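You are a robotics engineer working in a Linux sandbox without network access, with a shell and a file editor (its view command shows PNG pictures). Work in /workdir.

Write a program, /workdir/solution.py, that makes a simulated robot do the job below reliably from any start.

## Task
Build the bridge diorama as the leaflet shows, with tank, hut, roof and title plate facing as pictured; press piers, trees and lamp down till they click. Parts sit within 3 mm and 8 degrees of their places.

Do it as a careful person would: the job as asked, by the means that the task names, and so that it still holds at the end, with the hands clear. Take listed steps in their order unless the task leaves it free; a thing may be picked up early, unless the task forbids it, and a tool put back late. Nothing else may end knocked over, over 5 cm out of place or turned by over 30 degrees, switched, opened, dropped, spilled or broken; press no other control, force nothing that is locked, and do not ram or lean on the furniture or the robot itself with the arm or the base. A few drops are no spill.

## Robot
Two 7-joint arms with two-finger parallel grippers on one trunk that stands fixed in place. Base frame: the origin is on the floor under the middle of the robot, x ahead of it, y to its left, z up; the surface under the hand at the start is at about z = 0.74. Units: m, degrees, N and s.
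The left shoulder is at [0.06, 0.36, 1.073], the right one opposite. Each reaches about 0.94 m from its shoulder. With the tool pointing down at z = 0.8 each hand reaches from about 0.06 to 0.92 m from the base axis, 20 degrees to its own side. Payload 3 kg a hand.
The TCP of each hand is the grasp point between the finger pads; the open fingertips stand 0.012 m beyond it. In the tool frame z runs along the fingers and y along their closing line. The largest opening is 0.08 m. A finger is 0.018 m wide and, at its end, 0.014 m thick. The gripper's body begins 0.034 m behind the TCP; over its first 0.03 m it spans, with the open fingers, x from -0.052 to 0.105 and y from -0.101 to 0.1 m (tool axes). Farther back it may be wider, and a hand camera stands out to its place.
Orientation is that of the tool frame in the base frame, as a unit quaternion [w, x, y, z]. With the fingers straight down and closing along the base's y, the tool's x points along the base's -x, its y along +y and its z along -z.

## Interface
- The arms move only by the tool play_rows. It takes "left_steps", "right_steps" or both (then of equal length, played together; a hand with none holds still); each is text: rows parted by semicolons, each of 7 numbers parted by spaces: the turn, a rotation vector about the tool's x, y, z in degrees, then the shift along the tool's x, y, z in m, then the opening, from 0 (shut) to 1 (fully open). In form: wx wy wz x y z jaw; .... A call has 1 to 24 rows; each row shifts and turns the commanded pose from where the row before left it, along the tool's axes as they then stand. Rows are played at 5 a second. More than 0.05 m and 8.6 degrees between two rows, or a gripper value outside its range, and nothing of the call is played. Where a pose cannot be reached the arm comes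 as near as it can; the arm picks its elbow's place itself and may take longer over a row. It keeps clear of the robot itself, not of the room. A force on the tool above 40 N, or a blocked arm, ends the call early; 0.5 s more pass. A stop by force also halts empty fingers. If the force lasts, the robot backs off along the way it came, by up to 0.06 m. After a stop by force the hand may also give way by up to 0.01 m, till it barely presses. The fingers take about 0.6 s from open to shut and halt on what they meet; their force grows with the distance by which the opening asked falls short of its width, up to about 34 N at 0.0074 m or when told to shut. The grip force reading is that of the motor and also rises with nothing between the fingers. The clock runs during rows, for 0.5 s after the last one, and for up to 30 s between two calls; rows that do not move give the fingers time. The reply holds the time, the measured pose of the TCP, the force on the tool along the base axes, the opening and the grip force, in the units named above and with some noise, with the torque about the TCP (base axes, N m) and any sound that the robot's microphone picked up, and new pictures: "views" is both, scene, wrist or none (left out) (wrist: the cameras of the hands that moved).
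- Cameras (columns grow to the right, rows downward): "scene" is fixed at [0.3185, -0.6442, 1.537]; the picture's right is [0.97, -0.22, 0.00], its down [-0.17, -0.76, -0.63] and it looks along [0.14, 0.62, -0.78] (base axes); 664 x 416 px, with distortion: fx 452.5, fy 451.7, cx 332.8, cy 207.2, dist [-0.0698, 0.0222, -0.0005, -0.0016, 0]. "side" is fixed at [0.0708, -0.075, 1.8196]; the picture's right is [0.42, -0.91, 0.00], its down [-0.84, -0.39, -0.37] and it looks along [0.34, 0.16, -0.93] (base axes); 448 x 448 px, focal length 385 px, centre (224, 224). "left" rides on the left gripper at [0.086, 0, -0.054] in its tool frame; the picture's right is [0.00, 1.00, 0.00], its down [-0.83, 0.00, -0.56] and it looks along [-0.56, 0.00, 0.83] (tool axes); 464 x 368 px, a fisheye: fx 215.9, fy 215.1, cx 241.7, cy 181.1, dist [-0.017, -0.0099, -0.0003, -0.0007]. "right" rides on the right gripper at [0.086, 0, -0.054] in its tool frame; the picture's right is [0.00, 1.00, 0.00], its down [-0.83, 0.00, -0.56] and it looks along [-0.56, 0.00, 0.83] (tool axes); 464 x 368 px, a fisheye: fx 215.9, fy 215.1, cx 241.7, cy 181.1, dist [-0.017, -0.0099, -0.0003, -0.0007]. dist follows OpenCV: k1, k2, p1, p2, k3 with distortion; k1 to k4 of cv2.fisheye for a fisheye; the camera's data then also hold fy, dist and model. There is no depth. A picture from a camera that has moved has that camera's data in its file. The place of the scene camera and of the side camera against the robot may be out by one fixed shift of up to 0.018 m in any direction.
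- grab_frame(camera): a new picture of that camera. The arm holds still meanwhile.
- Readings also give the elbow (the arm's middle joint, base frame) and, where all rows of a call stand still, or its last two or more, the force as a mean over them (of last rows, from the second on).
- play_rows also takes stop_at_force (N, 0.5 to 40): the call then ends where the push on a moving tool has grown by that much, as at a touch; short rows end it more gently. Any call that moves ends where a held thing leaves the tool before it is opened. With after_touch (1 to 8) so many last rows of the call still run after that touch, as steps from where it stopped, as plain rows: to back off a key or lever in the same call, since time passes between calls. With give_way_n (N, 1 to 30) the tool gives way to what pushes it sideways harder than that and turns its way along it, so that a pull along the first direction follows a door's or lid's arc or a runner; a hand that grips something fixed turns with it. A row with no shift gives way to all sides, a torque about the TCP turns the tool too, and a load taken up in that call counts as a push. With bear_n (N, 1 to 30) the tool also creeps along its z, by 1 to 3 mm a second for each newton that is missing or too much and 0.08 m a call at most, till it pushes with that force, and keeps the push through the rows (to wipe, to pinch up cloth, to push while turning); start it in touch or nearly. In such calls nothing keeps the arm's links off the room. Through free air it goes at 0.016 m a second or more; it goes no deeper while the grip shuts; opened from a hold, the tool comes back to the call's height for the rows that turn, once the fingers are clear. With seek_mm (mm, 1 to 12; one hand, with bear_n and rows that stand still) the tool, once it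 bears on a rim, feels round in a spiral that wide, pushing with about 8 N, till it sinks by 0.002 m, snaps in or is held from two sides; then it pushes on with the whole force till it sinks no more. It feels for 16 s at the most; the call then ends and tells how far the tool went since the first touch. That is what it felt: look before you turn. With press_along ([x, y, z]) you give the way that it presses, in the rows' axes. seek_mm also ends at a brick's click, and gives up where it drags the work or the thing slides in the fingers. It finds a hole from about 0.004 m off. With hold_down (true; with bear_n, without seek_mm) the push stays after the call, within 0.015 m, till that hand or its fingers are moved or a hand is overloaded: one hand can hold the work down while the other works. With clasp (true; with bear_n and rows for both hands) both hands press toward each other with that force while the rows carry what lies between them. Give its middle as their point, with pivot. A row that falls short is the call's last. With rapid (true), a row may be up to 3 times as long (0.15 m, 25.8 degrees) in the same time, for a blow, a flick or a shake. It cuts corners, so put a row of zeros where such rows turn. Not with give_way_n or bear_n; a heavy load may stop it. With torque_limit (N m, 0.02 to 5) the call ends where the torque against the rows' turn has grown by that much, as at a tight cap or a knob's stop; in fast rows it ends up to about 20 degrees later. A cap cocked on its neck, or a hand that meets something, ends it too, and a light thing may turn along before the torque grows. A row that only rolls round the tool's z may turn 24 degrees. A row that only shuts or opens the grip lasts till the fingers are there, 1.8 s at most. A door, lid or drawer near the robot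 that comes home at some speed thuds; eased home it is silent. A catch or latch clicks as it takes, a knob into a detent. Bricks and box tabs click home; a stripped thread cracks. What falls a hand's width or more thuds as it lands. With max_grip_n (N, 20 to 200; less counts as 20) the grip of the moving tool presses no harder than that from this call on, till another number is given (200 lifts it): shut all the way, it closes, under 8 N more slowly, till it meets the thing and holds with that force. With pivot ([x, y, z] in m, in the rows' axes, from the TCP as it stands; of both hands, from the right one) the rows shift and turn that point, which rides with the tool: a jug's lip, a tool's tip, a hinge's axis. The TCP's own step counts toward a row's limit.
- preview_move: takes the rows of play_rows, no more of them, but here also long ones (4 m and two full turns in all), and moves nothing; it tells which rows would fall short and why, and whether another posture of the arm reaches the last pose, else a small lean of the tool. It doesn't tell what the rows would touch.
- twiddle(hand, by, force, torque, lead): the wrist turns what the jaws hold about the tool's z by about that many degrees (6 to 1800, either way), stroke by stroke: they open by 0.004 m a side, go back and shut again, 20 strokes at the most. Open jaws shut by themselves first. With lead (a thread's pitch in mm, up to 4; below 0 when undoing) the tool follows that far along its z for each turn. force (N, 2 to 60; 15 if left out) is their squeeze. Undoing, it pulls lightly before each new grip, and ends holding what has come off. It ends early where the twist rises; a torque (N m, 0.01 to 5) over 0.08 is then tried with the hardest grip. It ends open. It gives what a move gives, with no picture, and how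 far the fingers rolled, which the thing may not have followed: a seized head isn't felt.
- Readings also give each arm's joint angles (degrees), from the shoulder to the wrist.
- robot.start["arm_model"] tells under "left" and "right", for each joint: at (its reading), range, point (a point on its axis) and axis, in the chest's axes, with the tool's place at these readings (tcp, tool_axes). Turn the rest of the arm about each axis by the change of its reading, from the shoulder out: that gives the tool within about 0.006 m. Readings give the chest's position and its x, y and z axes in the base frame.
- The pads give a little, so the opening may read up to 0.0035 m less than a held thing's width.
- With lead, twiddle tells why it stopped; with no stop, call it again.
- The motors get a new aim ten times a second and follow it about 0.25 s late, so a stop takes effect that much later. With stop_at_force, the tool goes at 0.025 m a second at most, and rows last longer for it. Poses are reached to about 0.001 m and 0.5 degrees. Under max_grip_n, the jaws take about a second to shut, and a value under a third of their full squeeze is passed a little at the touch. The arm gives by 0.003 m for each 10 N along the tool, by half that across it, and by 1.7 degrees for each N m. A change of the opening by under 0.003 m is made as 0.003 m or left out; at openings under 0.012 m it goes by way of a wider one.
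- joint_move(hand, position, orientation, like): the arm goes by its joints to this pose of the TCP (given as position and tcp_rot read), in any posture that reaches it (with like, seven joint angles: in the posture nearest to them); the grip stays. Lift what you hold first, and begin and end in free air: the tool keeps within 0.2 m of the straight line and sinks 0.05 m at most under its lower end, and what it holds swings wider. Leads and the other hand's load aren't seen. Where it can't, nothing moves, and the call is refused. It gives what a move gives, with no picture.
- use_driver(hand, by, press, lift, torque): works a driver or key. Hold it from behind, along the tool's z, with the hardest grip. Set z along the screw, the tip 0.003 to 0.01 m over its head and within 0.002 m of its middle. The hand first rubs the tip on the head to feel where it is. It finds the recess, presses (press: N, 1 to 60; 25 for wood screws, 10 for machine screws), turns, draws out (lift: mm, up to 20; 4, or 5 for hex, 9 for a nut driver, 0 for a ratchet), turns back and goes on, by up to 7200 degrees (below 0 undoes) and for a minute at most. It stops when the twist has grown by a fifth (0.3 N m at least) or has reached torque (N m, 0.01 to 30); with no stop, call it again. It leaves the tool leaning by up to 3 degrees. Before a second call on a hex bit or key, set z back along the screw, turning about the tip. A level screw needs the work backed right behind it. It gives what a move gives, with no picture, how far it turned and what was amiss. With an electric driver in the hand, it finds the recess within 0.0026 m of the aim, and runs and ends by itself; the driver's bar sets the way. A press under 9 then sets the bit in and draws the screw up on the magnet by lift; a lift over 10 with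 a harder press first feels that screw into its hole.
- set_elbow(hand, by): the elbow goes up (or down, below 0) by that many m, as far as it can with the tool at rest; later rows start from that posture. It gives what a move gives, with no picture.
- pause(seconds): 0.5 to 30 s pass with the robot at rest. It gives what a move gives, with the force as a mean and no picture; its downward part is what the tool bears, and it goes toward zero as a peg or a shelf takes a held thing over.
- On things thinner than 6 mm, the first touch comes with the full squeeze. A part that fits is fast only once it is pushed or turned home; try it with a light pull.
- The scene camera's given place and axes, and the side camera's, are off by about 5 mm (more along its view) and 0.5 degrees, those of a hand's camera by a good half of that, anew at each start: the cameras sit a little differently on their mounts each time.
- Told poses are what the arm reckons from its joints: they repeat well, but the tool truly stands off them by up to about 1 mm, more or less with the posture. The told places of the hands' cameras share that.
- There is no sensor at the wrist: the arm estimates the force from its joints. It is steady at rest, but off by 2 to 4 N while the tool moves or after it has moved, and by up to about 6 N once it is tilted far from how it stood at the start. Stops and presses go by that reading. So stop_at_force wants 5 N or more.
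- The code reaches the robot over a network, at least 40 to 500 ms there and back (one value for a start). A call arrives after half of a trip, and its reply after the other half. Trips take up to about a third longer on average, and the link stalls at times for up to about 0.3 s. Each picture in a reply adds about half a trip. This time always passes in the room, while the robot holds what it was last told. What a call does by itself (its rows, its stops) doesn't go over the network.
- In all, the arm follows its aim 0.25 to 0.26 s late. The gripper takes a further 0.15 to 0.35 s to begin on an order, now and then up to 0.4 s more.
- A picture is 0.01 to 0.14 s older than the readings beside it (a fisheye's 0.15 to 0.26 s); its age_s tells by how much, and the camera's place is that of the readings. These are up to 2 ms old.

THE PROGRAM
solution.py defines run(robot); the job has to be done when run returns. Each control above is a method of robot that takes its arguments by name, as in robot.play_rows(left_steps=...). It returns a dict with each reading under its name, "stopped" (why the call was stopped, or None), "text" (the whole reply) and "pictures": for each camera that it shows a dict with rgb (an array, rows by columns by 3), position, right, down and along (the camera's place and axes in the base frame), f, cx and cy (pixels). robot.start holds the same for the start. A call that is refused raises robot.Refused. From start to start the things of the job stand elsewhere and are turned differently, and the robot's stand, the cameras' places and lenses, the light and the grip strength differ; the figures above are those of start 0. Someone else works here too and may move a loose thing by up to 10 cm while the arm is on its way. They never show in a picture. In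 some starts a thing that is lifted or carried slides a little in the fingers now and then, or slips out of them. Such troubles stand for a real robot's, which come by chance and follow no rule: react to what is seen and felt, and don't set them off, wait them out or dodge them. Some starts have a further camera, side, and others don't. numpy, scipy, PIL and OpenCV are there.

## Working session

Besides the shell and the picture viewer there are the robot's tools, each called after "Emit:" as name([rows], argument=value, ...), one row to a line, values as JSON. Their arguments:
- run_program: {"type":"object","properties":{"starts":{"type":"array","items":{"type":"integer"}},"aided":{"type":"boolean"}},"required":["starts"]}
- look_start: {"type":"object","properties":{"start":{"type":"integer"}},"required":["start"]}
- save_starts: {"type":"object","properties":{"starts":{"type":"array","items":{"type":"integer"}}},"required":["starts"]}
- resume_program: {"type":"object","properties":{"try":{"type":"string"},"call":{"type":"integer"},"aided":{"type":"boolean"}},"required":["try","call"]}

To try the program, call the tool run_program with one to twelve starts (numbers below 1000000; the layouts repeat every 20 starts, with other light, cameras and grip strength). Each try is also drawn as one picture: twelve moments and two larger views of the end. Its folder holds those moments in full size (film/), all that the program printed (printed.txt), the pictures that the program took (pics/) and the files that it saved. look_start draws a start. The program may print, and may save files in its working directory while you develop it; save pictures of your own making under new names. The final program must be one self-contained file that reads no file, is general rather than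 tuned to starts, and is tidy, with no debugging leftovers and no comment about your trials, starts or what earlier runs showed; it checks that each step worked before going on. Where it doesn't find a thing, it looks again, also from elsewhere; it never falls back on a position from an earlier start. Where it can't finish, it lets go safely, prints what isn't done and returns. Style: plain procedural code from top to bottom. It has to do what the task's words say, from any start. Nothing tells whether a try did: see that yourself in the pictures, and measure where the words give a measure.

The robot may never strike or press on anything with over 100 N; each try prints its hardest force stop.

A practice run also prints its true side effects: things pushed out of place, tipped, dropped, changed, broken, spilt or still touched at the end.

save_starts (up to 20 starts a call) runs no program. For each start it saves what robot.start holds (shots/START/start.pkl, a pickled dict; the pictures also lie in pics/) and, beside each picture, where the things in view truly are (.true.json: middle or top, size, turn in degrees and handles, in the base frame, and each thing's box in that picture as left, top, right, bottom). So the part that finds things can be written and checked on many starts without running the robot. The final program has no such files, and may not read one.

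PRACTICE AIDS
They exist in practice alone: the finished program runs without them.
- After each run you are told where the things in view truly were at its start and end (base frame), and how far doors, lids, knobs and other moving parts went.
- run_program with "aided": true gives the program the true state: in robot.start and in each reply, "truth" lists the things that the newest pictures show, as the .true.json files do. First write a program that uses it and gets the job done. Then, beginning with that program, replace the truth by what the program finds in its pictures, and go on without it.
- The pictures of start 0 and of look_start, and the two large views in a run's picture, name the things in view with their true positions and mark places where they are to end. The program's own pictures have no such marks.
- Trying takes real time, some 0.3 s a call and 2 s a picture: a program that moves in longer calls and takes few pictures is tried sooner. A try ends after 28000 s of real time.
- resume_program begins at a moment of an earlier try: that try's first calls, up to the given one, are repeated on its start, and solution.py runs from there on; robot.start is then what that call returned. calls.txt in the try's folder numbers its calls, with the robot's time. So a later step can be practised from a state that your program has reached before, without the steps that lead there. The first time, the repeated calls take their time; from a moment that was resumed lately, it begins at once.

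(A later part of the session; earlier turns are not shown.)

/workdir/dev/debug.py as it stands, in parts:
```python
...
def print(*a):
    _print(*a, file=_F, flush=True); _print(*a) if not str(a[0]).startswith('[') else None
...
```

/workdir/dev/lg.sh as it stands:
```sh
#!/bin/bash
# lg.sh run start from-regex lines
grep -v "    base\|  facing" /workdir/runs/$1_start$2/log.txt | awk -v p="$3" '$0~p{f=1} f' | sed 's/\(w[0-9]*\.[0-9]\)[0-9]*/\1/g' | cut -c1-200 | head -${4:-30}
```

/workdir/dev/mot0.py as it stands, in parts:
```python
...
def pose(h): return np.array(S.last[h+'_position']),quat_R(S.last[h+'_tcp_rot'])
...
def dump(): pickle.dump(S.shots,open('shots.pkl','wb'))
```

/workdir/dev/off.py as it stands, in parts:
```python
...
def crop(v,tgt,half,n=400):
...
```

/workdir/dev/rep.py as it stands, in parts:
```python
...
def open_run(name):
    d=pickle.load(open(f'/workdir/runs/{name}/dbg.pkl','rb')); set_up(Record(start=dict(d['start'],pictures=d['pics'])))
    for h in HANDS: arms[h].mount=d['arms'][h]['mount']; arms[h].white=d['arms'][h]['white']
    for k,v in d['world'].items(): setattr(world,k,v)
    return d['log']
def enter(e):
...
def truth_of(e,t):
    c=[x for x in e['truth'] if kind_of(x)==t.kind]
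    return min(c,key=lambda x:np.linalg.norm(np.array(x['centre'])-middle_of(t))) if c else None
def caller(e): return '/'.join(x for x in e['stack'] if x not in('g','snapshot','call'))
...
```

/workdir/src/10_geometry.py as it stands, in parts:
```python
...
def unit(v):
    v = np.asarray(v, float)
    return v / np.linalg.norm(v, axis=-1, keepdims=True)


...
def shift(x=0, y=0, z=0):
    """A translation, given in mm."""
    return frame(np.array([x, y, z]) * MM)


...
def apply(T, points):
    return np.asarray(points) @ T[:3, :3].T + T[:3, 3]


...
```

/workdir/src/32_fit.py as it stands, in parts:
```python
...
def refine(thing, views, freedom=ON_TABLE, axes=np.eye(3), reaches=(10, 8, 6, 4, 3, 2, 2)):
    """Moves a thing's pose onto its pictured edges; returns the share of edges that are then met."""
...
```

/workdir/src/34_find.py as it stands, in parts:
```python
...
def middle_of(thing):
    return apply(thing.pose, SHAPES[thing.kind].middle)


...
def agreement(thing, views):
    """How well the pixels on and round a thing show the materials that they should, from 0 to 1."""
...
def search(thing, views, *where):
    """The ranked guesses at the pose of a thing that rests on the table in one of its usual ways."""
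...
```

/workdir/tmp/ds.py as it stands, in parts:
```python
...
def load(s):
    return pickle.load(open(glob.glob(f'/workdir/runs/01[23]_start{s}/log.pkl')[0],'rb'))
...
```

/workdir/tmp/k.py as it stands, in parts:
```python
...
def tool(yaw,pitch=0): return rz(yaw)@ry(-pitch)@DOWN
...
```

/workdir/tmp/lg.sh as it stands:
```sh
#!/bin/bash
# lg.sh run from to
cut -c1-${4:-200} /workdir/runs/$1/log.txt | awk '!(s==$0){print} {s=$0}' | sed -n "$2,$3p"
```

View /workdir/tmp/a.png

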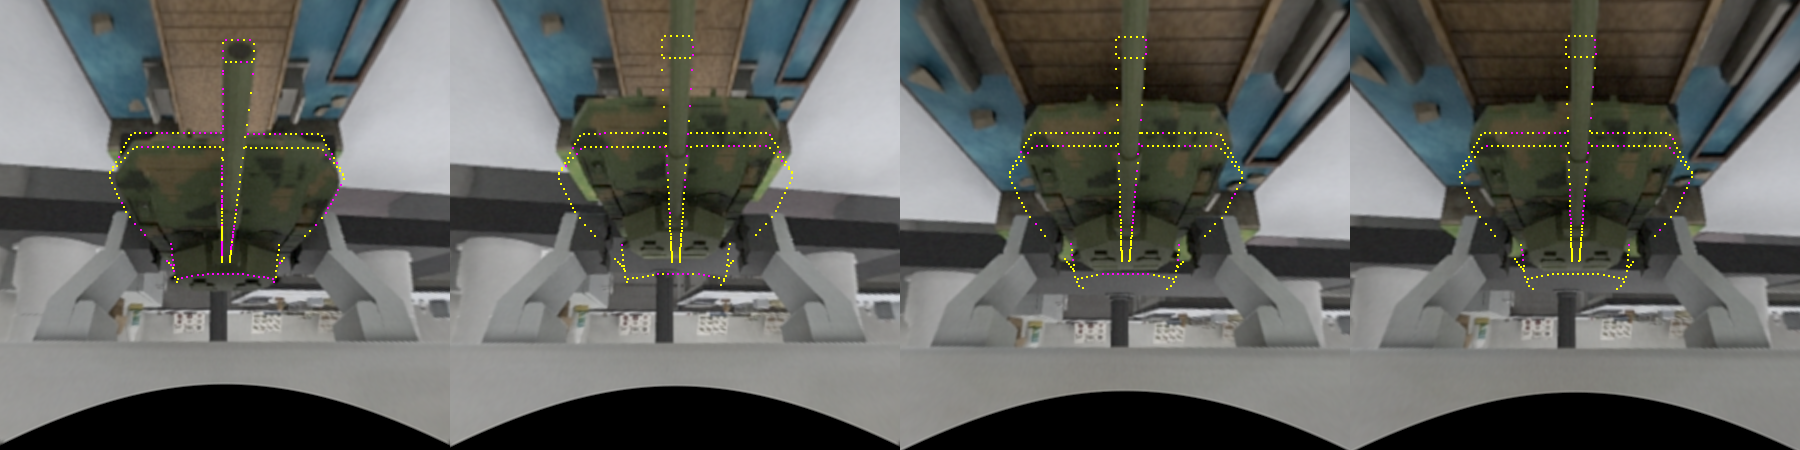

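```bash
cd /workdir && ls runs/*/dbg.pkl | tr '\n' ' '; du -sh runs; cat > tmp/t63.py <<'E'
exec(open('/workdir/dev/rep.py').read())
import os
out=[]
OFF={}
for f in sorted(glob.glob('runs/01[5-8]*/dbg.pkl')+glob.glob('runs/020*/dbg.pkl'))[int(sys.argv[1])::2]:
    name=f.split('/')[1]; L=open_run(name); seen={}
    for i,e in enumerate(L):
        if 'look_at_load' not in e['stack']: continue
        v=enter(e); part=arms[e['hand']].load
        if part is None: continue
        key=(part.name,tuple(np.round(part.grasp.pose.ravel(),4))); seen[key]=seen.get(key,0)+1
        if seen[key]>3: continue
        x=truth_of(e,part)
        if x is None: continue
        p0=v.tool@inv(part.grasp.pose); m0=apply(p0,SHAPES[part.kind].middle)
        level = unit(np.cross(v.tool[:3, 1], (0, 0, 1))); ax=np.array([level, np.cross((0, 0, 1), level), (0, 0, 1)]).T
        res=[]
        for z in (0,-3,-6,-9,-12,-15):
            part.pose=shift(z=z)@p0; q=refine(part,[v],IN_FINGERS,ax); res.append((q,agreement(part,[v]),*((middle_of(part)-m0)/MM)))
        out.append(dict(run=name,i=i,kind=part.kind,final=part.grasp.final,true=(np.array(x['centre'])-m0)/MM,res=np.array(res),caller=caller(e),gap=v.gap,width=part.grasp.width,tilt=x['tilt']))
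pickle.dump(out,open(f'tmp/loads{sys.argv[1]}.pkl','wb')); print(len(out))
E
export OMP_NUM_THREADS=1 OPENBLAS_NUM_THREADS=1; time (python3 tmp/t63.py 0 & python3 tmp/t63.py 1; wait)
```

```text
runs/014_start0/dbg.pkl runs/014_start1/dbg.pkl runs/015_start0/dbg.pkl runs/015_start10/dbg.pkl runs/015_start2/dbg.pkl runs/015_start3/dbg.pkl runs/015_start4/dbg.pkl runs/015_start5/dbg.pkl runs/015_start6/dbg.pkl runs/015_start7/dbg.pkl runs/015_start8/dbg.pkl runs/015_start9/dbg.pkl runs/016_start0/dbg.pkl runs/016_start11/dbg.pkl runs/016_start12/dbg.pkl runs/016_start13/dbg.pkl runs/016_start14/dbg.pkl runs/016_start15/dbg.pkl runs/016_start16/dbg.pkl runs/016_start17/dbg.pkl runs/016_start18/dbg.pkl runs/016_start19/dbg.pkl runs/016_start5/dbg.pkl runs/016_start8/dbg.pkl runs/017_start21/dbg.pkl runs/017_start22/dbg.pkl runs/017_start23/dbg.pkl runs/017_start24/dbg.pkl runs/017_start26/dbg.pkl runs/017_start27/dbg.pkl runs/017_start29/dbg.pkl runs/017_start31/dbg.pkl runs/017_start34/dbg.pkl runs/017_start35/dbg.pkl runs/017_start37/dbg.pkl runs/017_start38/dbg.pkl runs/018_start20/dbg.pkl runs/018_start25/dbg.pkl runs/018_start28/dbg.pkl runs/018_start30/dbg.pkl runs/018_start32/dbg.pkl runs/018_start33/dbg.pkl runs/018_start36/dbg.pkl runs/018_start39/dbg.pkl runs/020_start40/dbg.pkl runs/020_start41/dbg.pkl 4.4G	runs
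671
707
real	4m46.343s
user	8m58.981s
sys	0m5.637s
```

```bash
cd /workdir && cat > tmp/t64.py <<'E'
import pickle,numpy as np
np.set_printoptions(precision=1,suppress=True,linewidth=200)
D=sum([pickle.load(open(f'tmp/loads{i}.pkl','rb')) for i in (0,1)],[])
OFF=dict(tank=-.9,roof=.6,tree=.5,lamp=.5,deck=.3,plate=.35,pier=0,hut=0,truss=-.1)
for k in OFF:
    S=[d for d in D if d['kind']==k and d['final']]
    t=np.array([d['true'][2]+OFF[k] for d in S])
    print(k,len(S),'true slide hist (>-1.2,-3,-5,-8,<):',np.histogram(-t,[-99,1.2,3,5,8,99])[0])
    for lab,pick in (('single',lambda r:0),('best',lambda r:np.argmax(np.sqrt(r[:,0]*r[:,1]))),('m.02',lambda r:np.argmax(np.sqrt(r[:,0]*r[:,1])-.02*(np.arange(6)>0))),('m.04',lambda r:np.argmax(np.sqrt(r[:,0]*r[:,1])-.04*(np.arange(6)>0)))):
        e=np.array([d['res'][pick(d['res']),4] for d in S])-t
        print(f'    {lab:7} err hist |e|<1,1.5,2,3,5,>:',np.histogram(abs(e),[0,1,1.5,2,3,5,99])[0],'mean %.2f'%np.median(e))
for d in D:
    t=d['true'][2]+OFF[d['kind']]; r=d['res']; q=np.sqrt(r[:,0]*r[:,1]); b=np.argmax(q-.02*(np.arange(6)>0))
    if d['final'] and (abs(r[b,4]-t)>2 or t<-4.5): print(d['run'],d['i'],d['kind'],'true',d['true'],'z',r[:,4],'q',(q*100).round().astype(int),'gap %.1f'%d['gap'],d['tilt'])
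E
python3 tmp/t64.py
```

```text
tank 130 true slide hist (>-1.2,-3,-5,-8,<): [122   6   0   0   0]
    single  err hist |e|<1,1.5,2,3,5,>: [104  20   3   0   1   0] mean 0.70
    best    err hist |e|<1,1.5,2,3,5,>: [105  20   2   0   1   1] mean 0.66
    m.02    err hist |e|<1,1.5,2,3,5,>: [104  20   3   0   1   0] mean 0.70
    m.04    err hist |e|<1,1.5,2,3,5,>: [104  20   3   0   1   0] mean 0.70
roof 66 true slide hist (>-1.2,-3,-5,-8,<): [66  0  0  0  0]
    single  err hist |e|<1,1.5,2,3,5,>: [62  4  0  0  0  0] mean -0.48
    best    err hist |e|<1,1.5,2,3,5,>: [62  4  0  0  0  0] mean -0.50
    m.02    err hist |e|<1,1.5,2,3,5,>: [62  4  0  0  0  0] mean -0.48
    m.04    err hist |e|<1,1.5,2,3,5,>: [62  4  0  0  0  0] mean -0.48
tree 125 true slide hist (>-1.2,-3,-5,-8,<): [115   7   3   0   0]
    single  err hist |e|<1,1.5,2,3,5,>: [105  16   4   0   0   0] mean -0.48
    best    err hist |e|<1,1.5,2,3,5,>: [103  17   3   2   0   0] mean -0.52
    m.02    err hist |e|<1,1.5,2,3,5,>: [105  16   4   0   0   0] mean -0.48
    m.04    err hist |e|<1,1.5,2,3,5,>: [105  16   4   0   0   0] mean -0.48
lamp 66 true slide hist (>-1.2,-3,-5,-8,<): [66  0  0  0  0]
    single  err hist |e|<1,1.5,2,3,5,>: [62  3  1  0  0  0] mean -0.18
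    best    err hist |e|<1,1.5,2,3,5,>: [62  3  1  0  0  0] mean -0.20
    m.02    err hist |e|<1,1.5,2,3,5,>: [62  3  1  0  0  0] mean -0.18
    m.04    err hist |e|<1,1.5,2,3,5,>: [62  3  1  0  0  0] mean -0.18
deck 88 true slide hist (>-1.2,-3,-5,-8,<): [88  0  0  0  0]
    single  err hist |e|<1,1.5,2,3,5,>: [79  8  0  1  0  0] mean 0.13
    best    err hist |e|<1,1.5,2,3,5,>: [80  7  0  0  1  0] mean 0.06
    m.02    err hist |e|<1,1.5,2,3,5,>: [80  7  0  1  0  0] mean 0.11
    m.04    err hist |e|<1,1.5,2,3,5,>: [79  8  0  1  0  0] mean 0.13
plate 137 true slide hist (>-1.2,-3,-5,-8,<): [111  14  10   2   0]
    single  err hist |e|<1,1.5,2,3,5,>: [103  15   9   5   1   4] mean -0.09
    best    err hist |e|<1,1.5,2,3,5,>: [100  13   4   3   2  15] mean -0.37
    m.02    err hist |e|<1,1.5,2,3,5,>: [102  14   5   1   2  13] mean -0.32
    m.04    err hist |e|<1,1.5,2,3,5,>: [103  14   5   1   2  12] mean -0.29
pier 196 true slide hist (>-1.2,-3,-5,-8,<): [186  10   0   0   0]
    single  err hist |e|<1,1.5,2,3,5,>: [147  35  11   3   0   0] mean -0.46
    best    err hist |e|<1,1.5,2,3,5,>: [131  42  14   6   1   2] mean -0.64
    m.02    err hist |e|<1,1.5,2,3,5,>: [136  43  13   4   0   0] mean -0.62
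    m.04    err hist |e|<1,1.5,2,3,5,>: [139  41  12   4   0   0] mean -0.60
hut 82 true slide hist (>-1.2,-3,-5,-8,<): [82  0  0  0  0]
    single  err hist |e|<1,1.5,2,3,5,>: [80  2  0  0  0  0] mean -0.03
    best    err hist |e|<1,1.5,2,3,5,>: [79  3  0  0  0  0] mean -0.06
    m.02    err hist |e|<1,1.5,2,3,5,>: [79  3  0  0  0  0] mean -0.05
    m.04    err hist |e|<1,1.5,2,3,5,>: [79  3  0  0  0  0] mean -0.04
truss 168 true slide hist (>-1.2,-3,-5,-8,<): [156  10   0   2   0]
    single  err hist |e|<1,1.5,2,3,5,>: [133  17  11   2   3   2] mean -0.01
    best    err hist |e|<1,1.5,2,3,5,>: [106  10  12   9  14  17] mean -0.16
    m.02    err hist |e|<1,1.5,2,3,5,>: [129  14  10   2   6   7] mean -0.01
    m.04    err hist |e|<1,1.5,2,3,5,>: [131  16  11   2   4   4] mean -0.01
015_start0 35 tank true [-104.5 -394.9 -110.4] z [ -2.1  -2.6  -6.   -8.7 -15.  -15.5] q [22 22 22 21 21 23] gap 0.0 0
015_start2 30 pier true [-0.9 -0.5  2. ] z [ -0.   -1.8  -5.4  -8.  -11.2 -13.8] q [64 48 50 41 39 43] gap 19.1 0
015_start4 35 tank true [  69.1 -418.9 -111.6] z [ -0.4  -2.9  -6.2  -9.9 -12.5 -15.7] q [23 23 20 23 22 22] gap 0.0 0
015_start4 56 truss true [ 0.8  0.3 -0.1] z [2.3 2.  1.7 1.5 0.7 0.4] q [68 68 68 67 62 60] gap 4.1 2
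016_start12 46 truss true [-0.2 -0.5 -0.2] z [ -1.6  -3.3  -5.1  -6.5  -8.4 -10.5] q [58 61 67 67 66 64] gap 4.1 1
016_start12 47 truss true [ 0.3  0.1 -0.2] z [-1.  -2.7 -4.3 -5.6 -7.6 -9.9] q [60 61 65 66 65 63] gap 4.1 1
016_start14 40 truss true [ 0.2 -1.  -2.1] z [ -2.8  -5.3  -7.2  -8.9 -11.6 -13.9] q [55 57 56 57 56 55] gap 4.2 5
016_start14 50 plate true [1.1 0.  0.1] z [  1.7  -3.   -7.8  -8.7  -9.7 -16.7] q [22 10 26 28 27 21] gap 75.5 0
016_start18 29 deck true [-1.1  6.8  0.3] z [ -1.6  -3.2  -5.1  -7.9 -11.8 -14.7] q [43 43 39 42 41 39] gap 55.3 3
016_start18 79 tank true [-0.7 -0.8 -0.4] z [  2.2  -1.6  -5.1  -6.9 -13.2 -15.7] q [43 39 37 34 31 31] gap 49.3 3
016_start18 164 truss true [-0.2 -0.3 -0.3] z [-0.8 -1.9 -3.3 -5.  -6.3 -7.6] q [57 57 58 58 59 59] gap 4.2 0
015_start3 39 truss true [-0.7  0.3 -1.8] z [ -4.9  -6.3  -6.9  -8.1  -9.1 -10.5] q [58 59 59 60 59 59] gap 4.0 2
015_start3 50 plate true [-1.1  0.7 -1.6] z [  2.9  -3.   -7.2  -7.9 -10.6 -15.9] q [19  1 22 33 20 19] gap 75.2 1
015_start5 22 pier true [-1.2 -0.9  2.1] z [ -0.4  -0.6  -5.1  -9.  -10.5 -14.9] q [65 64 51 44 41 46] gap 19.2 2
015_start7 48 plate true [-0.6  0.4 -1.3] z [  1.1   0.5  -5.4  -9.3 -11.7 -12.6] q [14 11 24 21 21 17] gap 75.2 0
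015_start7 52 plate true [ 1.6 -0.   0. ] z [  2.4   0.4  -6.   -9.6 -11.1 -13.4] q [33 28 11 19 22 17] gap 75.2 1
015_start7 54 plate true [-0.1 -0.1 -2.2] z [  0.   -3.   -5.3 -10.  -10.1 -16.6] q [ 2  6 20 21 25 21] gap 75.2 0
015_start7 58 plate true [-0.4  0.5 -1.6] z [  4.9   0.7  -6.8  -7.9 -10.9 -13.7] q [33  7 21 21 26 16] gap 75.2 0
015_start7 63 plate true [1.2 0.5 0.1] z [  2.7  -2.8  -4.5  -8.  -11.1 -15.2] q [23 13 28 37 22 21] gap 75.2 1
015_start7 64 plate true [ 2.4 -0.3 -1.2] z [  1.5  -3.   -6.   -8.4 -11.  -14.5] q [17  2 20 34 23 27] gap 75.2 0
015_start7 66 plate true [ 1.8 -0.1  0.8] z [  0.9  -3.   -6.8  -9.5 -12.5 -13.3] q [20 10 23 22 21 19] gap 75.2 1
015_start7 67 plate true [ 1.6  0.3 -0.6] z [ -0.3  -0.6  -7.3  -8.3 -10.9 -14.9] q [20 20 26 25 26 22] gap 75.2 1
015_start9 39 truss true [0.8 0.  0. ] z [  0.3  -1.9  -3.5  -6.7 -11.2 -14.2] q [53 55 56 57 57 57] gap 4.3 2
016_start17 36 pier true [-0.7  0.8 -1.9] z [ -0.3  -2.2  -3.9  -9.5 -10.3 -14.4] q [49 54 59 48 48 36] gap 19.3 1
016_start8 35 truss true [-0.1  0.3  0.8] z [-0.4 -1.5 -3.  -4.4 -5.9 -7.5] q [64 62 66 65 65 64] gap 4.5 1
017_start24 47 truss true [ 0.   0.8 -1.9] z [  1.7  -1.4  -5.4  -6.2  -7.7 -13.4] q [51 50 44 45 41 39] gap 4.0 3
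017_start24 48 truss true [-0.   0.1 -1.8] z [  1.4  -2.1  -3.2  -7.1  -9.9 -15. ] q [55 50 51 46 43 46] gap 4.0 3
017_start35 46 truss true [ 0.3  0.4 -1.7] z [-3.  -4.7 -5.8 -7.  -8.1 -9.6] q [52 53 54 54 54 53] gap 4.0 2
018_start25 46 pier true [-1.6 -0.2  0.4] z [  0.6  -1.8  -4.8  -8.3 -11.1 -13.4] q [52 66 48 45 38 41] gap 19.4 0
018_start33 95 truss true [-0.5 -3.1 -6.2] z [  1.4  -0.8  -5.1  -7.3 -12.4 -13.2] q [61 62 57 57 53 53] gap 4.0 8
018_start33 96 truss true [ 0.2 -2.9 -5.6] z [  1.   -2.   -4.4  -7.5 -11.4 -15.4] q [58 55 56 55 51 54] gap 4.0 7
018_start33 97 truss true [-0.5 -1.3 -2.4] z [  0.3  -1.   -3.9  -7.6  -8.6 -15.2] q [61 58 57 51 49 48] gap 4.0 4
018_start33 116 plate true [-3.9 -0.4 -6.5] z [ 2.7  2.4 -8.1 -8.2 -8.4 -8.6] q [59 58 51 53 53 53] gap 75.1 141
018_start33 117 plate true [ 2.9  1.7 -5.8] z [ 4.1  3.6 -8.3 -8.5 -8.8 -9. ] q [47 47 45 45 45 45] gap 75.1 141
018_start33 118 plate true [ 1.1  3.  -5.3] z [ 2.8  2.6 -7.7 -7.9 -8.2 -8.4] q [46 47 48 47 47 46] gap 75.1 141
018_start33 122 plate true [ 4.5 -1.  -2.9] z [ -0.8  -4.4  -5.   -8.7 -12.4 -12.5] q [34 41 47 44 53 53] gap 74.7 90
018_start33 123 plate true [ 3.7 -0.9 -3.9] z [ -0.9  -2.8  -5.   -8.6 -12.5 -12.5] q [37 28 47 44 53 53] gap 74.7 90
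018_start39 322 plate true [-0.2 -0.4 -0.4] z [ -0.2  -4.8  -4.9 -11.1 -11.2 -16.7] q [55 61 61 42 45 36] gap 75.1 0
020_start41 49 truss true [-0.   0.5  0.7] z [ -1.2  -2.3  -3.5  -6.5  -9.6 -12. ] q [58 58 60 60 60 58] gap 4.3 1
```

```bash
cd /workdir && cat > tmp/t65.py <<'E'
import pickle,numpy as np,glob,re,collections
D=sum([pickle.load(open(f'tmp/loads{i}.pkl','rb')) for i in (0,1)],[])
OFF=dict(tank=-.9,roof=.6,tree=.5,lamp=.5,deck=.3,plate=.35,pier=0,hut=0,truss=-.1)
for m in (.06,.08):
  for d in D:
    if d['run']<'016': continue
    t=d['true'][2]+OFF[d['kind']]; r=d['res'][[0,2,3,4]]; q=np.sqrt(r[:,0]*r[:,1]); b=np.argmax(q-m*(np.arange(4)>0))
    if b: print(m,d['run'],d['i'],d['kind'],d['final'],'true',d['true'].round(1),'z',r[:,4].round(1),'q',(q*100).round().astype(int),'gap %.1f'%d['gap'],d['tilt'])
C=collections.defaultdict(list)
for f in sorted(glob.glob('runs/01[78]*/log.txt')+glob.glob('runs/02*/log.txt')):
    n=0
    for l in open(f):
        m=re.search(r'TAP (\w+) height (\S+)',l)
        if m: n+=1; k=m[1]; h=float(m[2])
        elif n and ('PLAN' in l or 'Setback' in l): C[k].append(n if 'Setback' not in l else -n); n=0
for k in C: print(k,sorted(collections.Counter(C[k]).items()))
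E
python3 tmp/t65.py; dev/lg.sh 018 33 "PLAN hut" 150 | grep -v "shut\|load gap" | head -70
```

```text
0.06 016_start12 46 truss True true [-0.2 -0.5 -0.2] z [-1.6 -5.1 -6.5 -8.4] q [58 67 67 66] gap 4.1 1
0.06 016_start14 50 plate True true [1.1 0.  0.1] z [ 1.7 -7.8 -8.7 -9.7] q [22 26 28 27] gap 75.5 0
0.06 018_start20 332 roof False true [-0.  -0.9 -0. ] z [  0.7  -0.1  -9.2 -11.7] q [50 59 23 28] gap 42.9 0
0.06 018_start36 358 tree False true [-0.5  1.7  0.2] z [ -0.2  -4.5  -6.4 -10.4] q [19 25 25 26] gap 25.2 87
0.06 016_start17 31 pier True true [-0.9  0.4 -2.4] z [  0.6  -3.8  -8.3 -10.3] q [51 68 46 46] gap 19.3 1
0.06 016_start17 32 pier True true [-1.2  0.9 -2.3] z [ -1.3  -5.   -9.4 -10.6] q [45 60 46 46] gap 19.3 0
0.06 016_start17 36 pier True true [-0.7  0.8 -1.9] z [ -0.3  -3.9  -9.5 -10.3] q [49 59 48 48] gap 19.3 1
0.06 016_start17 37 pier True true [-1.   1.4 -2.4] z [ -1.5  -4.2 -10.1 -10.5] q [49 62 43 47] gap 19.3 0
0.06 017_start22 25 pier True true [-1.3 -0.  -2.1] z [-1.1 -3.4 -9.3 -9.5] q [47 63 50 52] gap 19.2 1
0.06 018_start30 415 tree False true [-1.2 -5.  -0.3] z [ -2.   -5.4  -7.6 -11.9] q [16 23 20 21] gap 25.1 97
0.06 018_start33 121 plate True true [ 3.9 -1.2 -3.3] z [ -1.1  -4.5  -8.7 -12.4] q [42 48 46 45] gap 74.7 90
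0.06 018_start33 122 plate True true [ 4.5 -1.  -2.9] z [ -0.8  -5.   -8.7 -12.4] q [34 47 44 53] gap 74.7 90
0.06 018_start33 123 plate True true [ 3.7 -0.9 -3.9] z [ -0.9  -5.   -8.6 -12.5] q [37 47 44 53] gap 74.7 90
0.06 018_start39 345 roof False true [ 0.1  0.1 -0.4] z [  0.7   0.1  -9.7 -11.5] q [47 58 26 26] gap 42.5 0
0.08 016_start12 46 truss True true [-0.2 -0.5 -0.2] z [-1.6 -5.1 -6.5 -8.4] q [58 67 67 66] gap 4.1 1
0.08 018_start20 332 roof False true [-0.  -0.9 -0. ] z [  0.7  -0.1  -9.2 -11.7] q [50 59 23 28] gap 42.9 0
0.08 016_start17 31 pier True true [-0.9  0.4 -2.4] z [  0.6  -3.8  -8.3 -10.3] q [51 68 46 46] gap 19.3 1
0.08 016_start17 32 pier True true [-1.2  0.9 -2.3] z [ -1.3  -5.   -9.4 -10.6] q [45 60 46 46] gap 19.3 0
0.08 016_start17 36 pier True true [-0.7  0.8 -1.9] z [ -0.3  -3.9  -9.5 -10.3] q [49 59 48 48] gap 19.3 1
0.08 016_start17 37 pier True true [-1.   1.4 -2.4] z [ -1.5  -4.2 -10.1 -10.5] q [49 62 43 47] gap 19.3 0
0.08 017_start22 25 pier True true [-1.3 -0.  -2.1] z [-1.1 -3.4 -9.3 -9.5] q [47 63 50 52] gap 19.2 1
0.08 018_start33 122 plate True true [ 4.5 -1.  -2.9] z [ -0.8  -5.   -8.7 -12.4] q [34 47 44 53] gap 74.7 90
0.08 018_start33 123 plate True true [ 3.7 -0.9 -3.9] z [ -0.9  -5.   -8.6 -12.5] q [37 47 44 53] gap 74.7 90
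0.08 018_start39 345 roof False true [ 0.1  0.1 -0.4] z [  0.7   0.1  -9.7 -11.5] q [47 58 26 26] gap 42.5 0
pier [(1, 44)]
deck [(1, 17), (2, 4)]
tank [(-21, 27), (1, 17), (2, 1)]
truss [(1, 38), (3, 1), (4, 1)]
plate [(-21, 5), (1, 14), (3, 2), (4, 1), (5, 1), (21, 10)]
hut [(-21, 1), (1, 14), (2, 3)]
roof [(1, 16)]
lamp [(1, 15)]
tree [(-21, 8), (1, 17)]
[1322 1996s p240] PLAN hut cpu 0.9: insert r 0.7 w36 tilt0 at [238.4 186.5] gcost 0.0 > r 0.3 w36 tilt0 at [468.6  90.3]
[1326 2005s p241]   spot hut True cpu 2.2 est-true [0.  0.6 0. ] yaw 0.3 tilt 0.0/0
[1329 2010s p242]   pick False gap 48.0
[1329 2010s p242] PLAN hut cpu 1.0: insert r 0.8 w36 tilt0 at [238.  186.6] gcost 0.0 > r 0.3 w36 tilt0 at [468.6  90.3]
[1333 2015s p243]   spot hut True cpu 2.1 est-true [0.2 0.5 0. ] yaw 0.2 tilt 0.0/0
[1337 2024s p243]   pick True gap 36.0
[1339 2026s p243]    play_rows stopped: None heard: thud
[1340 2029s p243] DROPPED hut
Setback: the hut was let fall.
[1360 2060s p247]   examined hut False cpu 12 at [345.5 155.5] est-true [192.5  21.5 153.3] yaw -170.1 tilt 9.4/90
[1375 2087s p251]   examined hut False cpu 10 at [448.1 221.6] est-true [192.5  21.5 153.3] yaw -170.1 tilt 9.4/90
[1413 2145s p263]   examined hut True cpu 9 at [185.  -9.] est-true [-1.9 -0.7  0.7]  tilt 95.0/90
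[1413 2145s p263] PLAN hut cpu 4.8: pass r 0.5 w34.0 tilt0 at [135.1 127.9] gcost 0.2 > 
[1417 2162s p264]   spot hut True cpu 0.4 est-true [-1.4 -1.   0.7]  tilt 95.0/90
[1421 2168s p264]   pick True gap 4.9
[1422 2168s p264]   REFUSED joint_move it found no way there; nothing moved
[1433 2188s p265]   handed over, gap 36.1
[1433 2188s p265] PLAN hut cpu 1.8: lay l 0.0 held gcost 1.0 > l 0.1 w36.2 tilt42 at [510.6 580. ]
[1442 2204s p266] PLAN hut cpu 0.7: insert l 0.1 w36 tilt0 at [510.6 580. ] gcost 0.0 > l 0.2 w36 tilt0 at [468.6  90.3]
[1446 2209s p267]   spot hut True cpu 1.6 est-true [ 0.3 -0.2  0. ] yaw 0.1 tilt 0.0/180
[1452 2218s p269]   pick False gap 48.0
[1452 2218s p269] PLAN hut cpu 0.6: insert l 0.1 w36 tilt0 at [511.3 579.7] gcost 0.0 > l 0.2 w36 tilt0 at [468.6  90.3]
[1456 2225s p270]   spot hut True cpu 1.7 est-true [ 0.3 -0.4 -0. ] yaw -0.1 tilt 0.0/180
[1462 2235s p272]   pick False gap 48.0
[1474 2247s p276]   examined hut True cpu 9 at [511.4 579.6] est-true [ 0.6 -0.2 -0. ] yaw -90.1 tilt 0.0/180
[1474 2247s p276] PLAN hut cpu 0.8: insert l 0.1 w36 tilt0 at [511.6 579.8] gcost 0.0 > l 0.2 w36 tilt0 at [468.6  90.3]
[1478 2260s p277]   spot hut True cpu 0.4 est-true [ 0.4 -0.3 -0. ] yaw -90.0 tilt 0.0/180
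[1482 2267s p277]   pick True gap 36.0
[1490 2280s p279]     TAP hut height 4.9 F [-2.5 -0.3 -0.3] TRUE off base-axes [0.4 0.8 5. ] tap-axes [0.4 0.8] yaw 1.0 tilt 180
[1495 2286s p280]     TAP hut height 0.2 F [-2.7 -4.4  1.2] TRUE off base-axes [-0.9  1.4  0. ] tap-axes [-0.8 1.4] yaw 1.0 tilt 180
[1499 2289s p281]   SEATED hut True TRUE on base [119.1  58.4] foot 42.0 mid 59.0 yaw 91.0 tilt 180
[1499 2289s p281] PLAN roof cpu 1.0: insert l 0.4 w42 tilt0 at [359.  -73.1] gcost 0.0 > l 1.0 w42 tilt0 at [468.3  90.1]
[1503 2295s p282]   spot roof True cpu 0.8 est-true [-0.3 -0.8  0.6] yaw -0.7 tilt 0.0/0
[1507 2302s p282]   pick True gap 42.0
[1509 2304s p282]    play_rows stopped: None heard: thud
[1510 2307s p282] DROPPED roof
Setback: the roof was let fall.
[1527 2328s p286]   examined roof True cpu 9 at [433.8  14.7] est-true [-0.5  0.4  0.6] yaw -0.1 tilt 0.0/0
[1527 2328s p286] PLAN roof cpu 1.4: insert l 0.2 w42 tilt0 at [415.5  -2.6] gcost 0.0 > l 1.0 w42 tilt0 at [468.3  90.1]
[1531 2341s p287]   spot roof True cpu 0.4 est-true [-0.1  0.6  0.6] yaw -0.2 tilt 0.0/0
[1535 2348s p287]   pick True gap 42.0
[1544 2360s p289]     TAP roof height 0.4 F [-3.7 -2.   0.9] TRUE off base-axes [0.1 1.7 0.4] tap-axes [1.7 -0.1] yaw 1.0 tilt 0
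[1548 2363s p290]   SEATED roof True TRUE on base [120.1  58.7] foot 69.0 mid 80.0 yaw -179.0 tilt 0
[1548 2363s p290] PLAN lamp cpu 5.5: lay l 1.5 w4 tilt46 at [492.6 -14.4] gcost 0.0 > l 0.1 w4 tilt47 at [516.4 520. ]
[1552 2374s p291]   spot lamp True cpu 1.1 est-true [-0.2 -0.   0.6]  tilt 92.7/93
[1556 2381s p291]   pick True gap 2.6
[1558 2383s p291]    play_rows stopped: None heard: thud
[1559 2386s p291] DROPPED lamp
Setback: the lamp was let fall.
[1570 2402s p293]   examined lamp True cpu 6 at [575.  123.5] est-true [-0.3  0.2  0.6]  tilt 92.7/93
[1570 2402s p293] PLAN lamp cpu 9.4: aside r 1.2 w4.6 tilt14 at [556.2  71.9] gcost 2.4 > r 0.1 w4.6 tilt3 at [461.2 -87.1]
[1575 2423s p294]   spot lamp True cpu 0.3 est-true [0.1 0.5 0.6]  tilt 92.7/93
[1579 2430s p294]   pick True gap 3.0
[1599 2452s p299]   examined lamp True cpu 6 at [486.4 -65. ] est-true [0.3 0.5 0.6]  tilt 92.7/93
[1599 2452s p299] PLAN lamp cpu 9.2: lay r 0.1 w4.4 tilt0 at [459.9 -84.3] gcost 0.5 > r 0.3 w4.4 tilt0 at [452.9 -65. ]
[1603 2470s p300]   spot lamp True cpu 0.3 est-true [0.4 0.6 0.6]  tilt 92.7/93
[1607 2476s p300]   pick True gap 3.0
[1615 2486s p301] PLAN lamp cpu 6.6: lay r 0.1 w4 tilt33 at [452.9 -65. ] gcost 0.0 > r 0.6 w4 tilt60 at [486.4 -65. ]
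[1619 2500s p302]   spot lamp True cpu 1.4 est-true [-0.8 -0.4  0.6]  tilt 92.7/93
[1623 2507s p302]   pick True gap 2.9
[1631 2521s p303] PLAN lamp cpu 4.5: insert r 0.1 w4 tilt0 at [486.4 -65. ] gcost 0.0 > r 0.3 w4 tilt0 at [374.5 136.9]
[1636 2530s p304]   spot lamp True cpu 0.9 est-true [-0.   0.3  0.5]  tilt 0.0/0
[1640 2537s p304]   pick True gap 3.6
[1649 2549s p306]     TAP lamp height 1.4 F [ 0.8 -1.3 -1.2] TRUE off base-axes [0.9 0.1 1.5] tap-axes [-0.8 -0.5] yaw 24.0 tilt 0
[1653 2554s p306]     press True F 19.4 (unloaded -0.3)
[1656 2558s p306] PLAN tree cpu 4.2: lay r 0.3 w26 tilt38 at [ 223.7 -152.6] gcost 0.0 > r 0.2 w26 tilt50 at [ 299.2 -140. ]
[1660 2566s p307]   spot tree True cpu 1.1 est-true [-0.3  0.   1.1]  tilt 88.0/90
[1664 2573s p307]   pick True gap 25.7
[1672 2587s p308] PLAN tree cpu 2.3: insert l 0.3 w26 tilt15 at [ 299.2 -140. ] gcost 0.3 > l 0.0 w26 tilt15 at [424.5 341.2]
[1677 2597s p309]   spot tree True cpu 0.6 est-true [-0.1  0.1  0.5]  tilt 0.0/0
```

```bash
cd /workdir && cat > tmp/t66.py <<'E'
exec(open('/workdir/dev/rep.py').read())
ims=[]
for run,pics in (('018_start20',(44,46,47,48,49,52,53,56)),):
    L=open_run(run)
    for i in pics:
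        v=enter(L[i]); t=[t for t in world.things if t.kind=='deck'][0]; x=truth_of(L[i],t)
        ims.append(crop(v,x['centre'],0.09,450)[0]); print(i,caller(L[i]),x['tilt'])
cv2.imwrite('tmp/a.png',np.vstack([np.hstack(ims[:4]),np.hstack(ims[4:])]))
E
python3 tmp/t66.py
```

```text
44 fill_seat/fill_seat/advance/pick 0
46 examine/all_round/look_round/look_at/look_from 12
47 examine/all_round/look_round/look_at/look_from 12
48 examine/all_round/look_round/look_at/look_from 12
49 fill_seat/fill_seat/advance/pick 12
52 fill_seat/fill_seat/advance/pick 180
53 fill_seat/fill_seat/advance/pick 180
56 fill_seat/advance/insert/is_seated 180
```

View /workdir/tmp/a.png

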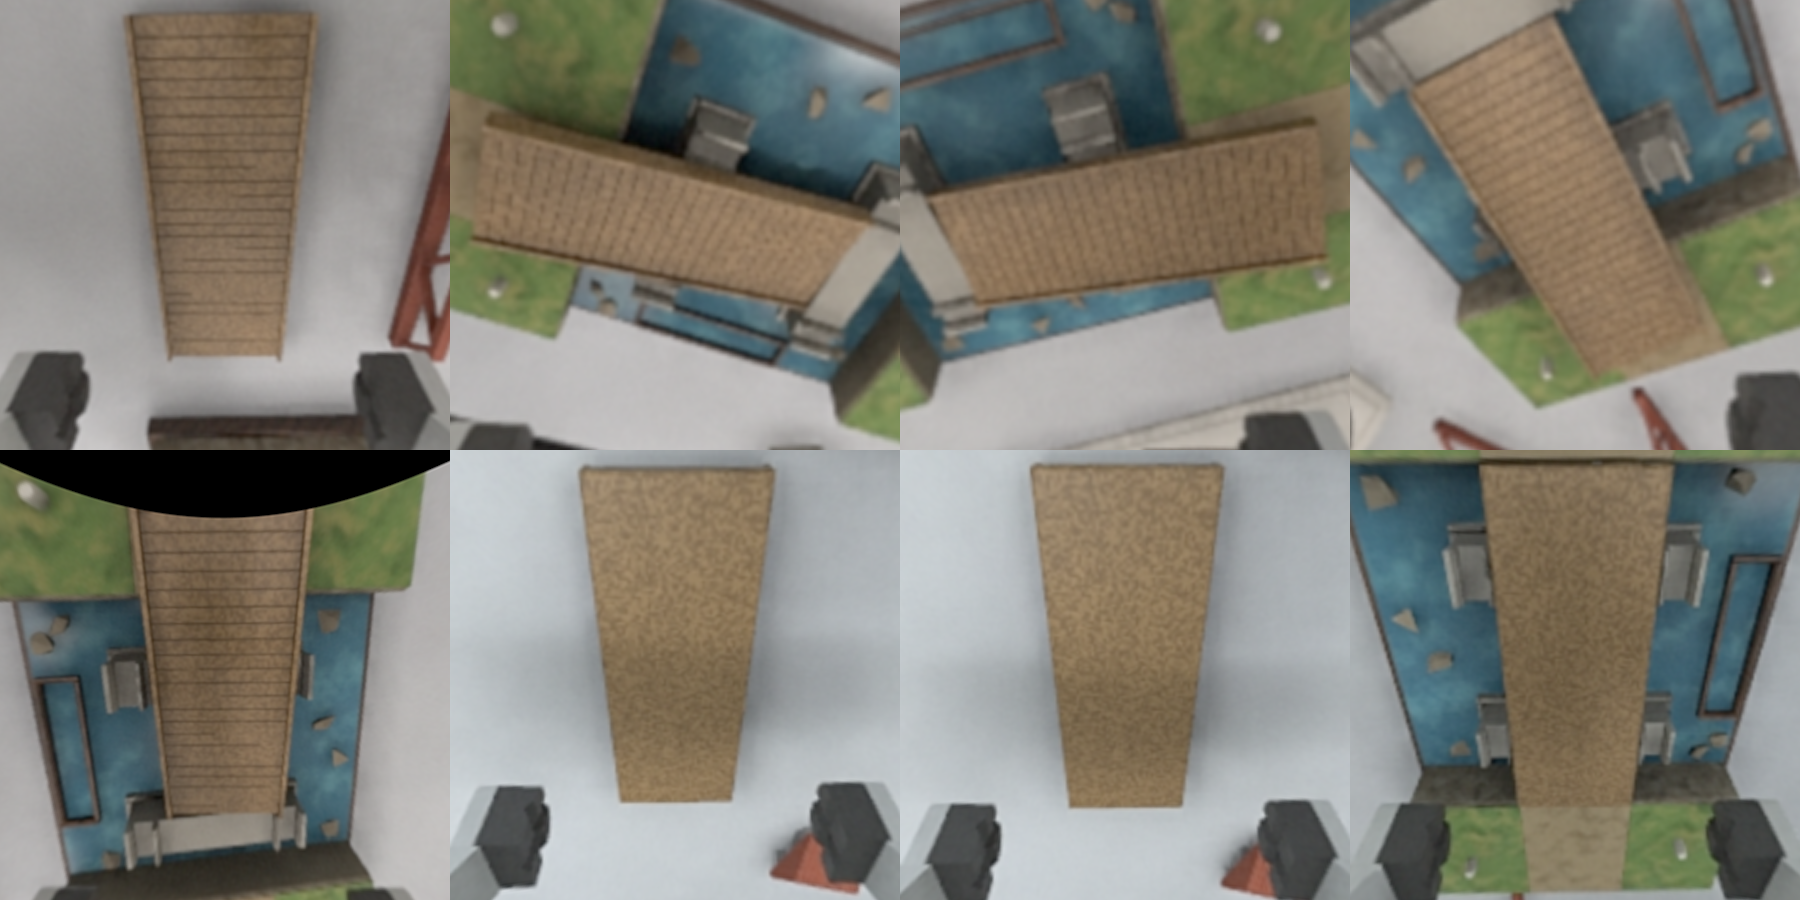

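```bash
cd /workdir && dev/lg.sh 018 33 "PLAN plate" 900 | grep -v "shut\|load gap\|TAP" | head -48; grep -A12 "DROPPED plate" runs/018_start*/log.txt | grep "examined" | cut -c1-160
```

```text
[580 987s p100] PLAN plate cpu 0.6: insert r 1.6 w76 tilt15 at [ 392.4 -168.6] gcost 0.3 > r 2.1 w76 tilt15 at [378.5 242.2]
[584 996s p101]   spot plate True cpu 0.6 est-true [-0.6 -0.4  0.4] yaw 0.6 tilt 0.0/0
[588 1003s p101]   pick True gap 75.1
[592 1015s p101] DROPPED plate
Setback: the plate was let fall.
[613 1045s p106]   examined plate True cpu 8 at [377.1 240.9] est-true [-1.5  0.6 -3.7]  tilt 155.7/90
[613 1045s p106] PLAN plate cpu 65.5: None
Setback: no hand can bring the plate to its place.
[625 1087s p110]   examined plate True cpu 7 at [387.5 237.6] est-true [-0.7 -0.1  1.5] yaw 179.8 tilt 10.0/90
[625 1087s p110] PLAN plate cpu 59.5: None
Setback: no hand can bring the plate to its place.
[640 1139s p115]   examined plate True cpu 7 at [388.3 236.9] est-true [-1.7  1.1  0.4]  tilt 57.2/90
[640 1139s p115] PLAN plate cpu 9.3: lay r 5.8 w76 tilt27 at [394.4 234.8] gcost 1.2 > r 2.3 w76 tilt30 at [279.8  10. ]
[645 1158s p116]   spot plate True cpu 0.4 est-true [-5.5  4.4  0.4]  tilt 57.2/90
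[649 1165s p116]   pick True gap 75.1
Setback: something is in the plate's way.
[657 1178s p117] PLAN plate cpu 2.1: lay r 0.0 held gcost 1.2 > r 0.2 w76 tilt30 at [ 429.8 -125. ]
Setback: something is in the plate's way.
[664 1190s p118] PLAN plate cpu 3.0: lay r 0.0 held gcost 1.2 > r 1.8 w76 tilt30 at [564.8 -65. ]
[672 1202s p119] PLAN plate cpu 0.7: insert r 3.2 w76 tilt15 at [564.8 -65. ] gcost 0.3 > r 2.6 w76 tilt15 at [378.5 242.2]
[676 1207s p120]   spot plate True cpu 1.0 est-true [-1.6 -1.7  2.3] yaw 179.7 tilt 0.0/90
[676 1207s p120]   pick False gap 80.0
[676 1207s p120] PLAN plate cpu 0.7: insert r 4.0 w76 tilt15 at [561.3 -70.8] gcost 0.3 > r 2.6 w76 tilt15 at [378.5 242.2]
[680 1215s p121]   spot plate True cpu 1.0 est-true [1.  3.4 2.3] yaw 179.9 tilt 0.0/90
[684 1222s p121]   pick True gap 74.7
Setback: the plate does not go into its place.
[796 1354s p143] PLAN plate cpu 2.8: lay r 0.0 held gcost 0.3 > r 1.1 w76 tilt15 at [549.8  25. ]
[805 1368s p144] PLAN plate cpu 0.8: insert r 3.7 w76 tilt15 at [549.8  25. ] gcost 0.3 > r 2.9 w76 tilt15 at [378.9 242. ]
[809 1371s p145]   spot plate True cpu 0.7 est-true [-4.1 -0.4  2.3] yaw -179.5 tilt 0.0/90
[813 1378s p145]   pick True gap 74.7
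Setback: the plate does not go into its place.
[925 1508s p167] PLAN plate cpu 2.7: lay r 0.0 held gcost 0.3 > r 1.0 w76 tilt15 at [564.8 -65. ]
[934 1523s p168] PLAN plate cpu 0.7: insert r 1.2 w76 tilt15 at [564.8 -65. ] gcost 0.3 > r 4.8 w76 tilt15 at [378.9 242. ]
[938 1526s p169]   spot plate True cpu 0.8 est-true [-3.4 -1.4  2.3] yaw 179.6 tilt 0.0/90
[942 1533s p169]   pick True gap 74.7
Setback: the plate does not go into its place.
[1054 1660s p191] PLAN plate cpu 2.8: lay r 0.0 held gcost 0.3 > r 0.7 w76 tilt15 at [414.8  -5. ]
[1063 1674s p192] PLAN plate cpu 3.7: insert r 4.5 w76 tilt15 at [414.8  -5. ] gcost 0.3 > r 3.1 w76 tilt15 at [378.9 242. ]
[1067 1681s p193]   spot plate True cpu 0.9 est-true [-3.7 -2.1  2.3] yaw 179.8 tilt 0.0/90
[1071 1688s p193]   pick True gap 74.7
Setback: the plate does not go into its place.
[1183 1817s p215] PLAN plate cpu 2.6: lay r 0.0 held gcost 0.3 > r 0.5 w76 tilt15 at [564.8 -65. ]
[1192 1834s p216] PLAN plate cpu 0.6: insert r 2.2 w76 tilt15 at [564.8 -65. ] gcost 0.3 > r 6.4 w76 tilt15 at [378.9 242.3]
[1196 1838s p217]   spot plate True cpu 0.7 est-true [ 2.5 -1.3  2.3] yaw 179.8 tilt 0.0/90
[1200 1845s p217]   pick True gap 74.7
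Setback: the plate does not go into its place.
[1312 1978s p239] FAILED plate
[1322 1996s p240] PLAN hut cpu 0.9: insert r 0.7 w36 tilt0 at [238.4 186.5] gcost 0.0 > r 0.3 w36 tilt0 at [468.6  90.3]
runs/018_start20/log.txt-[1662 2328s p304]   examined plate True cpu 5 at [ 444.4 -187.2] est-true [-1.4 -0.5 -0.3]  tilt 105.6/111
runs/018_start28/log.txt-[559 979s p103]   examined plate True cpu 8 at [464.9  36.1] est-true [ 0.   0.1 -0.6]  tilt 178.8/180
runs/018_start30/log.txt-[1650 2476s p322]   examined plate True cpu 7 at [291.3   5.3] est-true [-0.5 -1.   0.4] yaw -0.1 tilt 0.0/0
runs/018_start32/log.txt-[484 901s p90]   examined plate True cpu 9 at [572.9  96.9] est-true [ 0.2 -0.1 -1.3]  tilt 161.2/90
runs/018_start32/log.txt-[509 954s p96]   examined plate True cpu 8 at [618.3  82.2] est-true [-0.8 -1.  -3.8]  tilt 150.5/89
runs/018_start33/log.txt-[613 1045s p106]   examined plate True cpu 8 at [377.1 240.9] est-true [-1.5  0.6 -3.7]  tilt 155.7/90
runs/018_start33/log.txt-[625 1087s p110]   examined plate True cpu 7 at [387.5 237.6] est-true [-0.7 -0.1  1.5] yaw 179.8 tilt 10.0/90
runs/018_start36/log.txt-[537 1317s p114]   examined plate True cpu 8 at [328.4  88.4] est-true [-0.2 -0.4  0.6]  tilt 112.5/111
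runs/018_start39/log.txt-[1654 2615s p307]   examined plate True cpu 7 at [513.3 104.3] est-true [-0.1  0.8 -3. ]  tilt 121.3/90
runs/018_start39/log.txt-[1669 2648s p312]   examined plate True cpu 6 at [502.9 108.8] est-true [-0.3  0.2 -3.9]  tilt 160.9/90
```

```bash
cd /workdir && grep -h "examined .* True" runs/01[678]*/log.txt | awk '{k=$5; t=$NF; print k, t}' | sort | awk '{a[$1]=a[$1]" "$2} END{for(k in a) print k":"a[k]}' | cut -c1-900
```

```text
tank: 0.0/0 0.0/0 0.0/0 0.0/0 0.0/0 0.0/0 0.0/0 91.9/90
pier: 0.0/0 0.0/0 0.0/0 0.0/0 0.0/0 0.0/0 0.0/0 0.0/0 0.0/0 0.0/0 0.0/0 0.0/0 0.9/0 1.0/0 89.4/90 90.0/90 90.0/90 90.0/90 90.0/90 90.0/90 90.0/90 90.0/90 90.0/90 90.0/90 90.0/90 90.0/90
plate: 0.0/0 0.0/0 10.0/90 105.6/111 106.7/111 112.5/111 121.3/90 150.5/89 155.7/90 160.9/90 161.2/90 178.8/180 57.2/90 7.9/0 87.6/90 87.7/90 89.8/90 90.2/90 90.3/90
truss: 0.0/0 0.0/0 0.0/0 0.0/0 0.0/0 0.0/0 0.0/0 155.4/156 155.8/156 156.5/156 156.7/156 156.8/156 156.8/156 157.2/156 157.2/156 157.4/156 157.5/156 45.8/47 48.6/49 5.1/5 6.1/7 77.0/78 77.6/78 77.7/78 77.8/78 77.8/78 78.0/78 78.0/78 78.1/78 78.1/78 78.5/78 91.2/90 91.4/93 92.2/93 92.3/93 92.4/93 92.5/93 92.5/93 92.6/93 92.8/93 92.9/93 93.0/93 93.0/93 93.8/93 94.2/95
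deck: 0.0/0 0.0/0 0.0/3 0.0/3 0.0/3 0.0/3 0.2/0 1.2/0 167.9/12 174.2/3 177.3/0 178.5/2 179.7/0 21.1/21 3.0/3 3.1/3 3.2/3 3.2/3
tree: 0.0/0 0.0/0 0.0/0 0.0/0 0.0/0 0.0/0 0.0/0 0.0/0 0.0/0 0.0/0 0.0/0 0.0/0 0.0/0 0.0/0 0.0/0 0.0/0 0.0/0 68.5/68 88.0/90 88.0/90 88.0/90 88.0/90 88.0/90 88.0/90 88.0/90 88.0/90 88.0/90 88.0/90 88.0/90 88.0/90 88.0/90 88.0/90 88.0/90 88.0/90 88.0/90 88.0/90 88.0/90 88.0/90 88.0/90 89.9/90 89.9/90 90.1/90 90.1/90 90.1/90 90.3/90 90.4/90 90.5/90 90.5/90 90.8/90
roof: 0.0/0 0.0/0 0.0/0 0.0/0 0.0/0 0.0/0 149.2/149 149.5/149 149.6/149 149.8/149 150.0/149 150.5/149
lamp: 92.7/93 92.7/93 92.7/93 92.7/93 92.7/93 92.7/93 92.7/93
hut: 0.0/0 0.0/0 0.0/180 109.7/90 89.3/90 89.6/90 89.6/90 89.7/90 89.8/90 90.0/90 90.2/0 90.5/90 95.0/90
```

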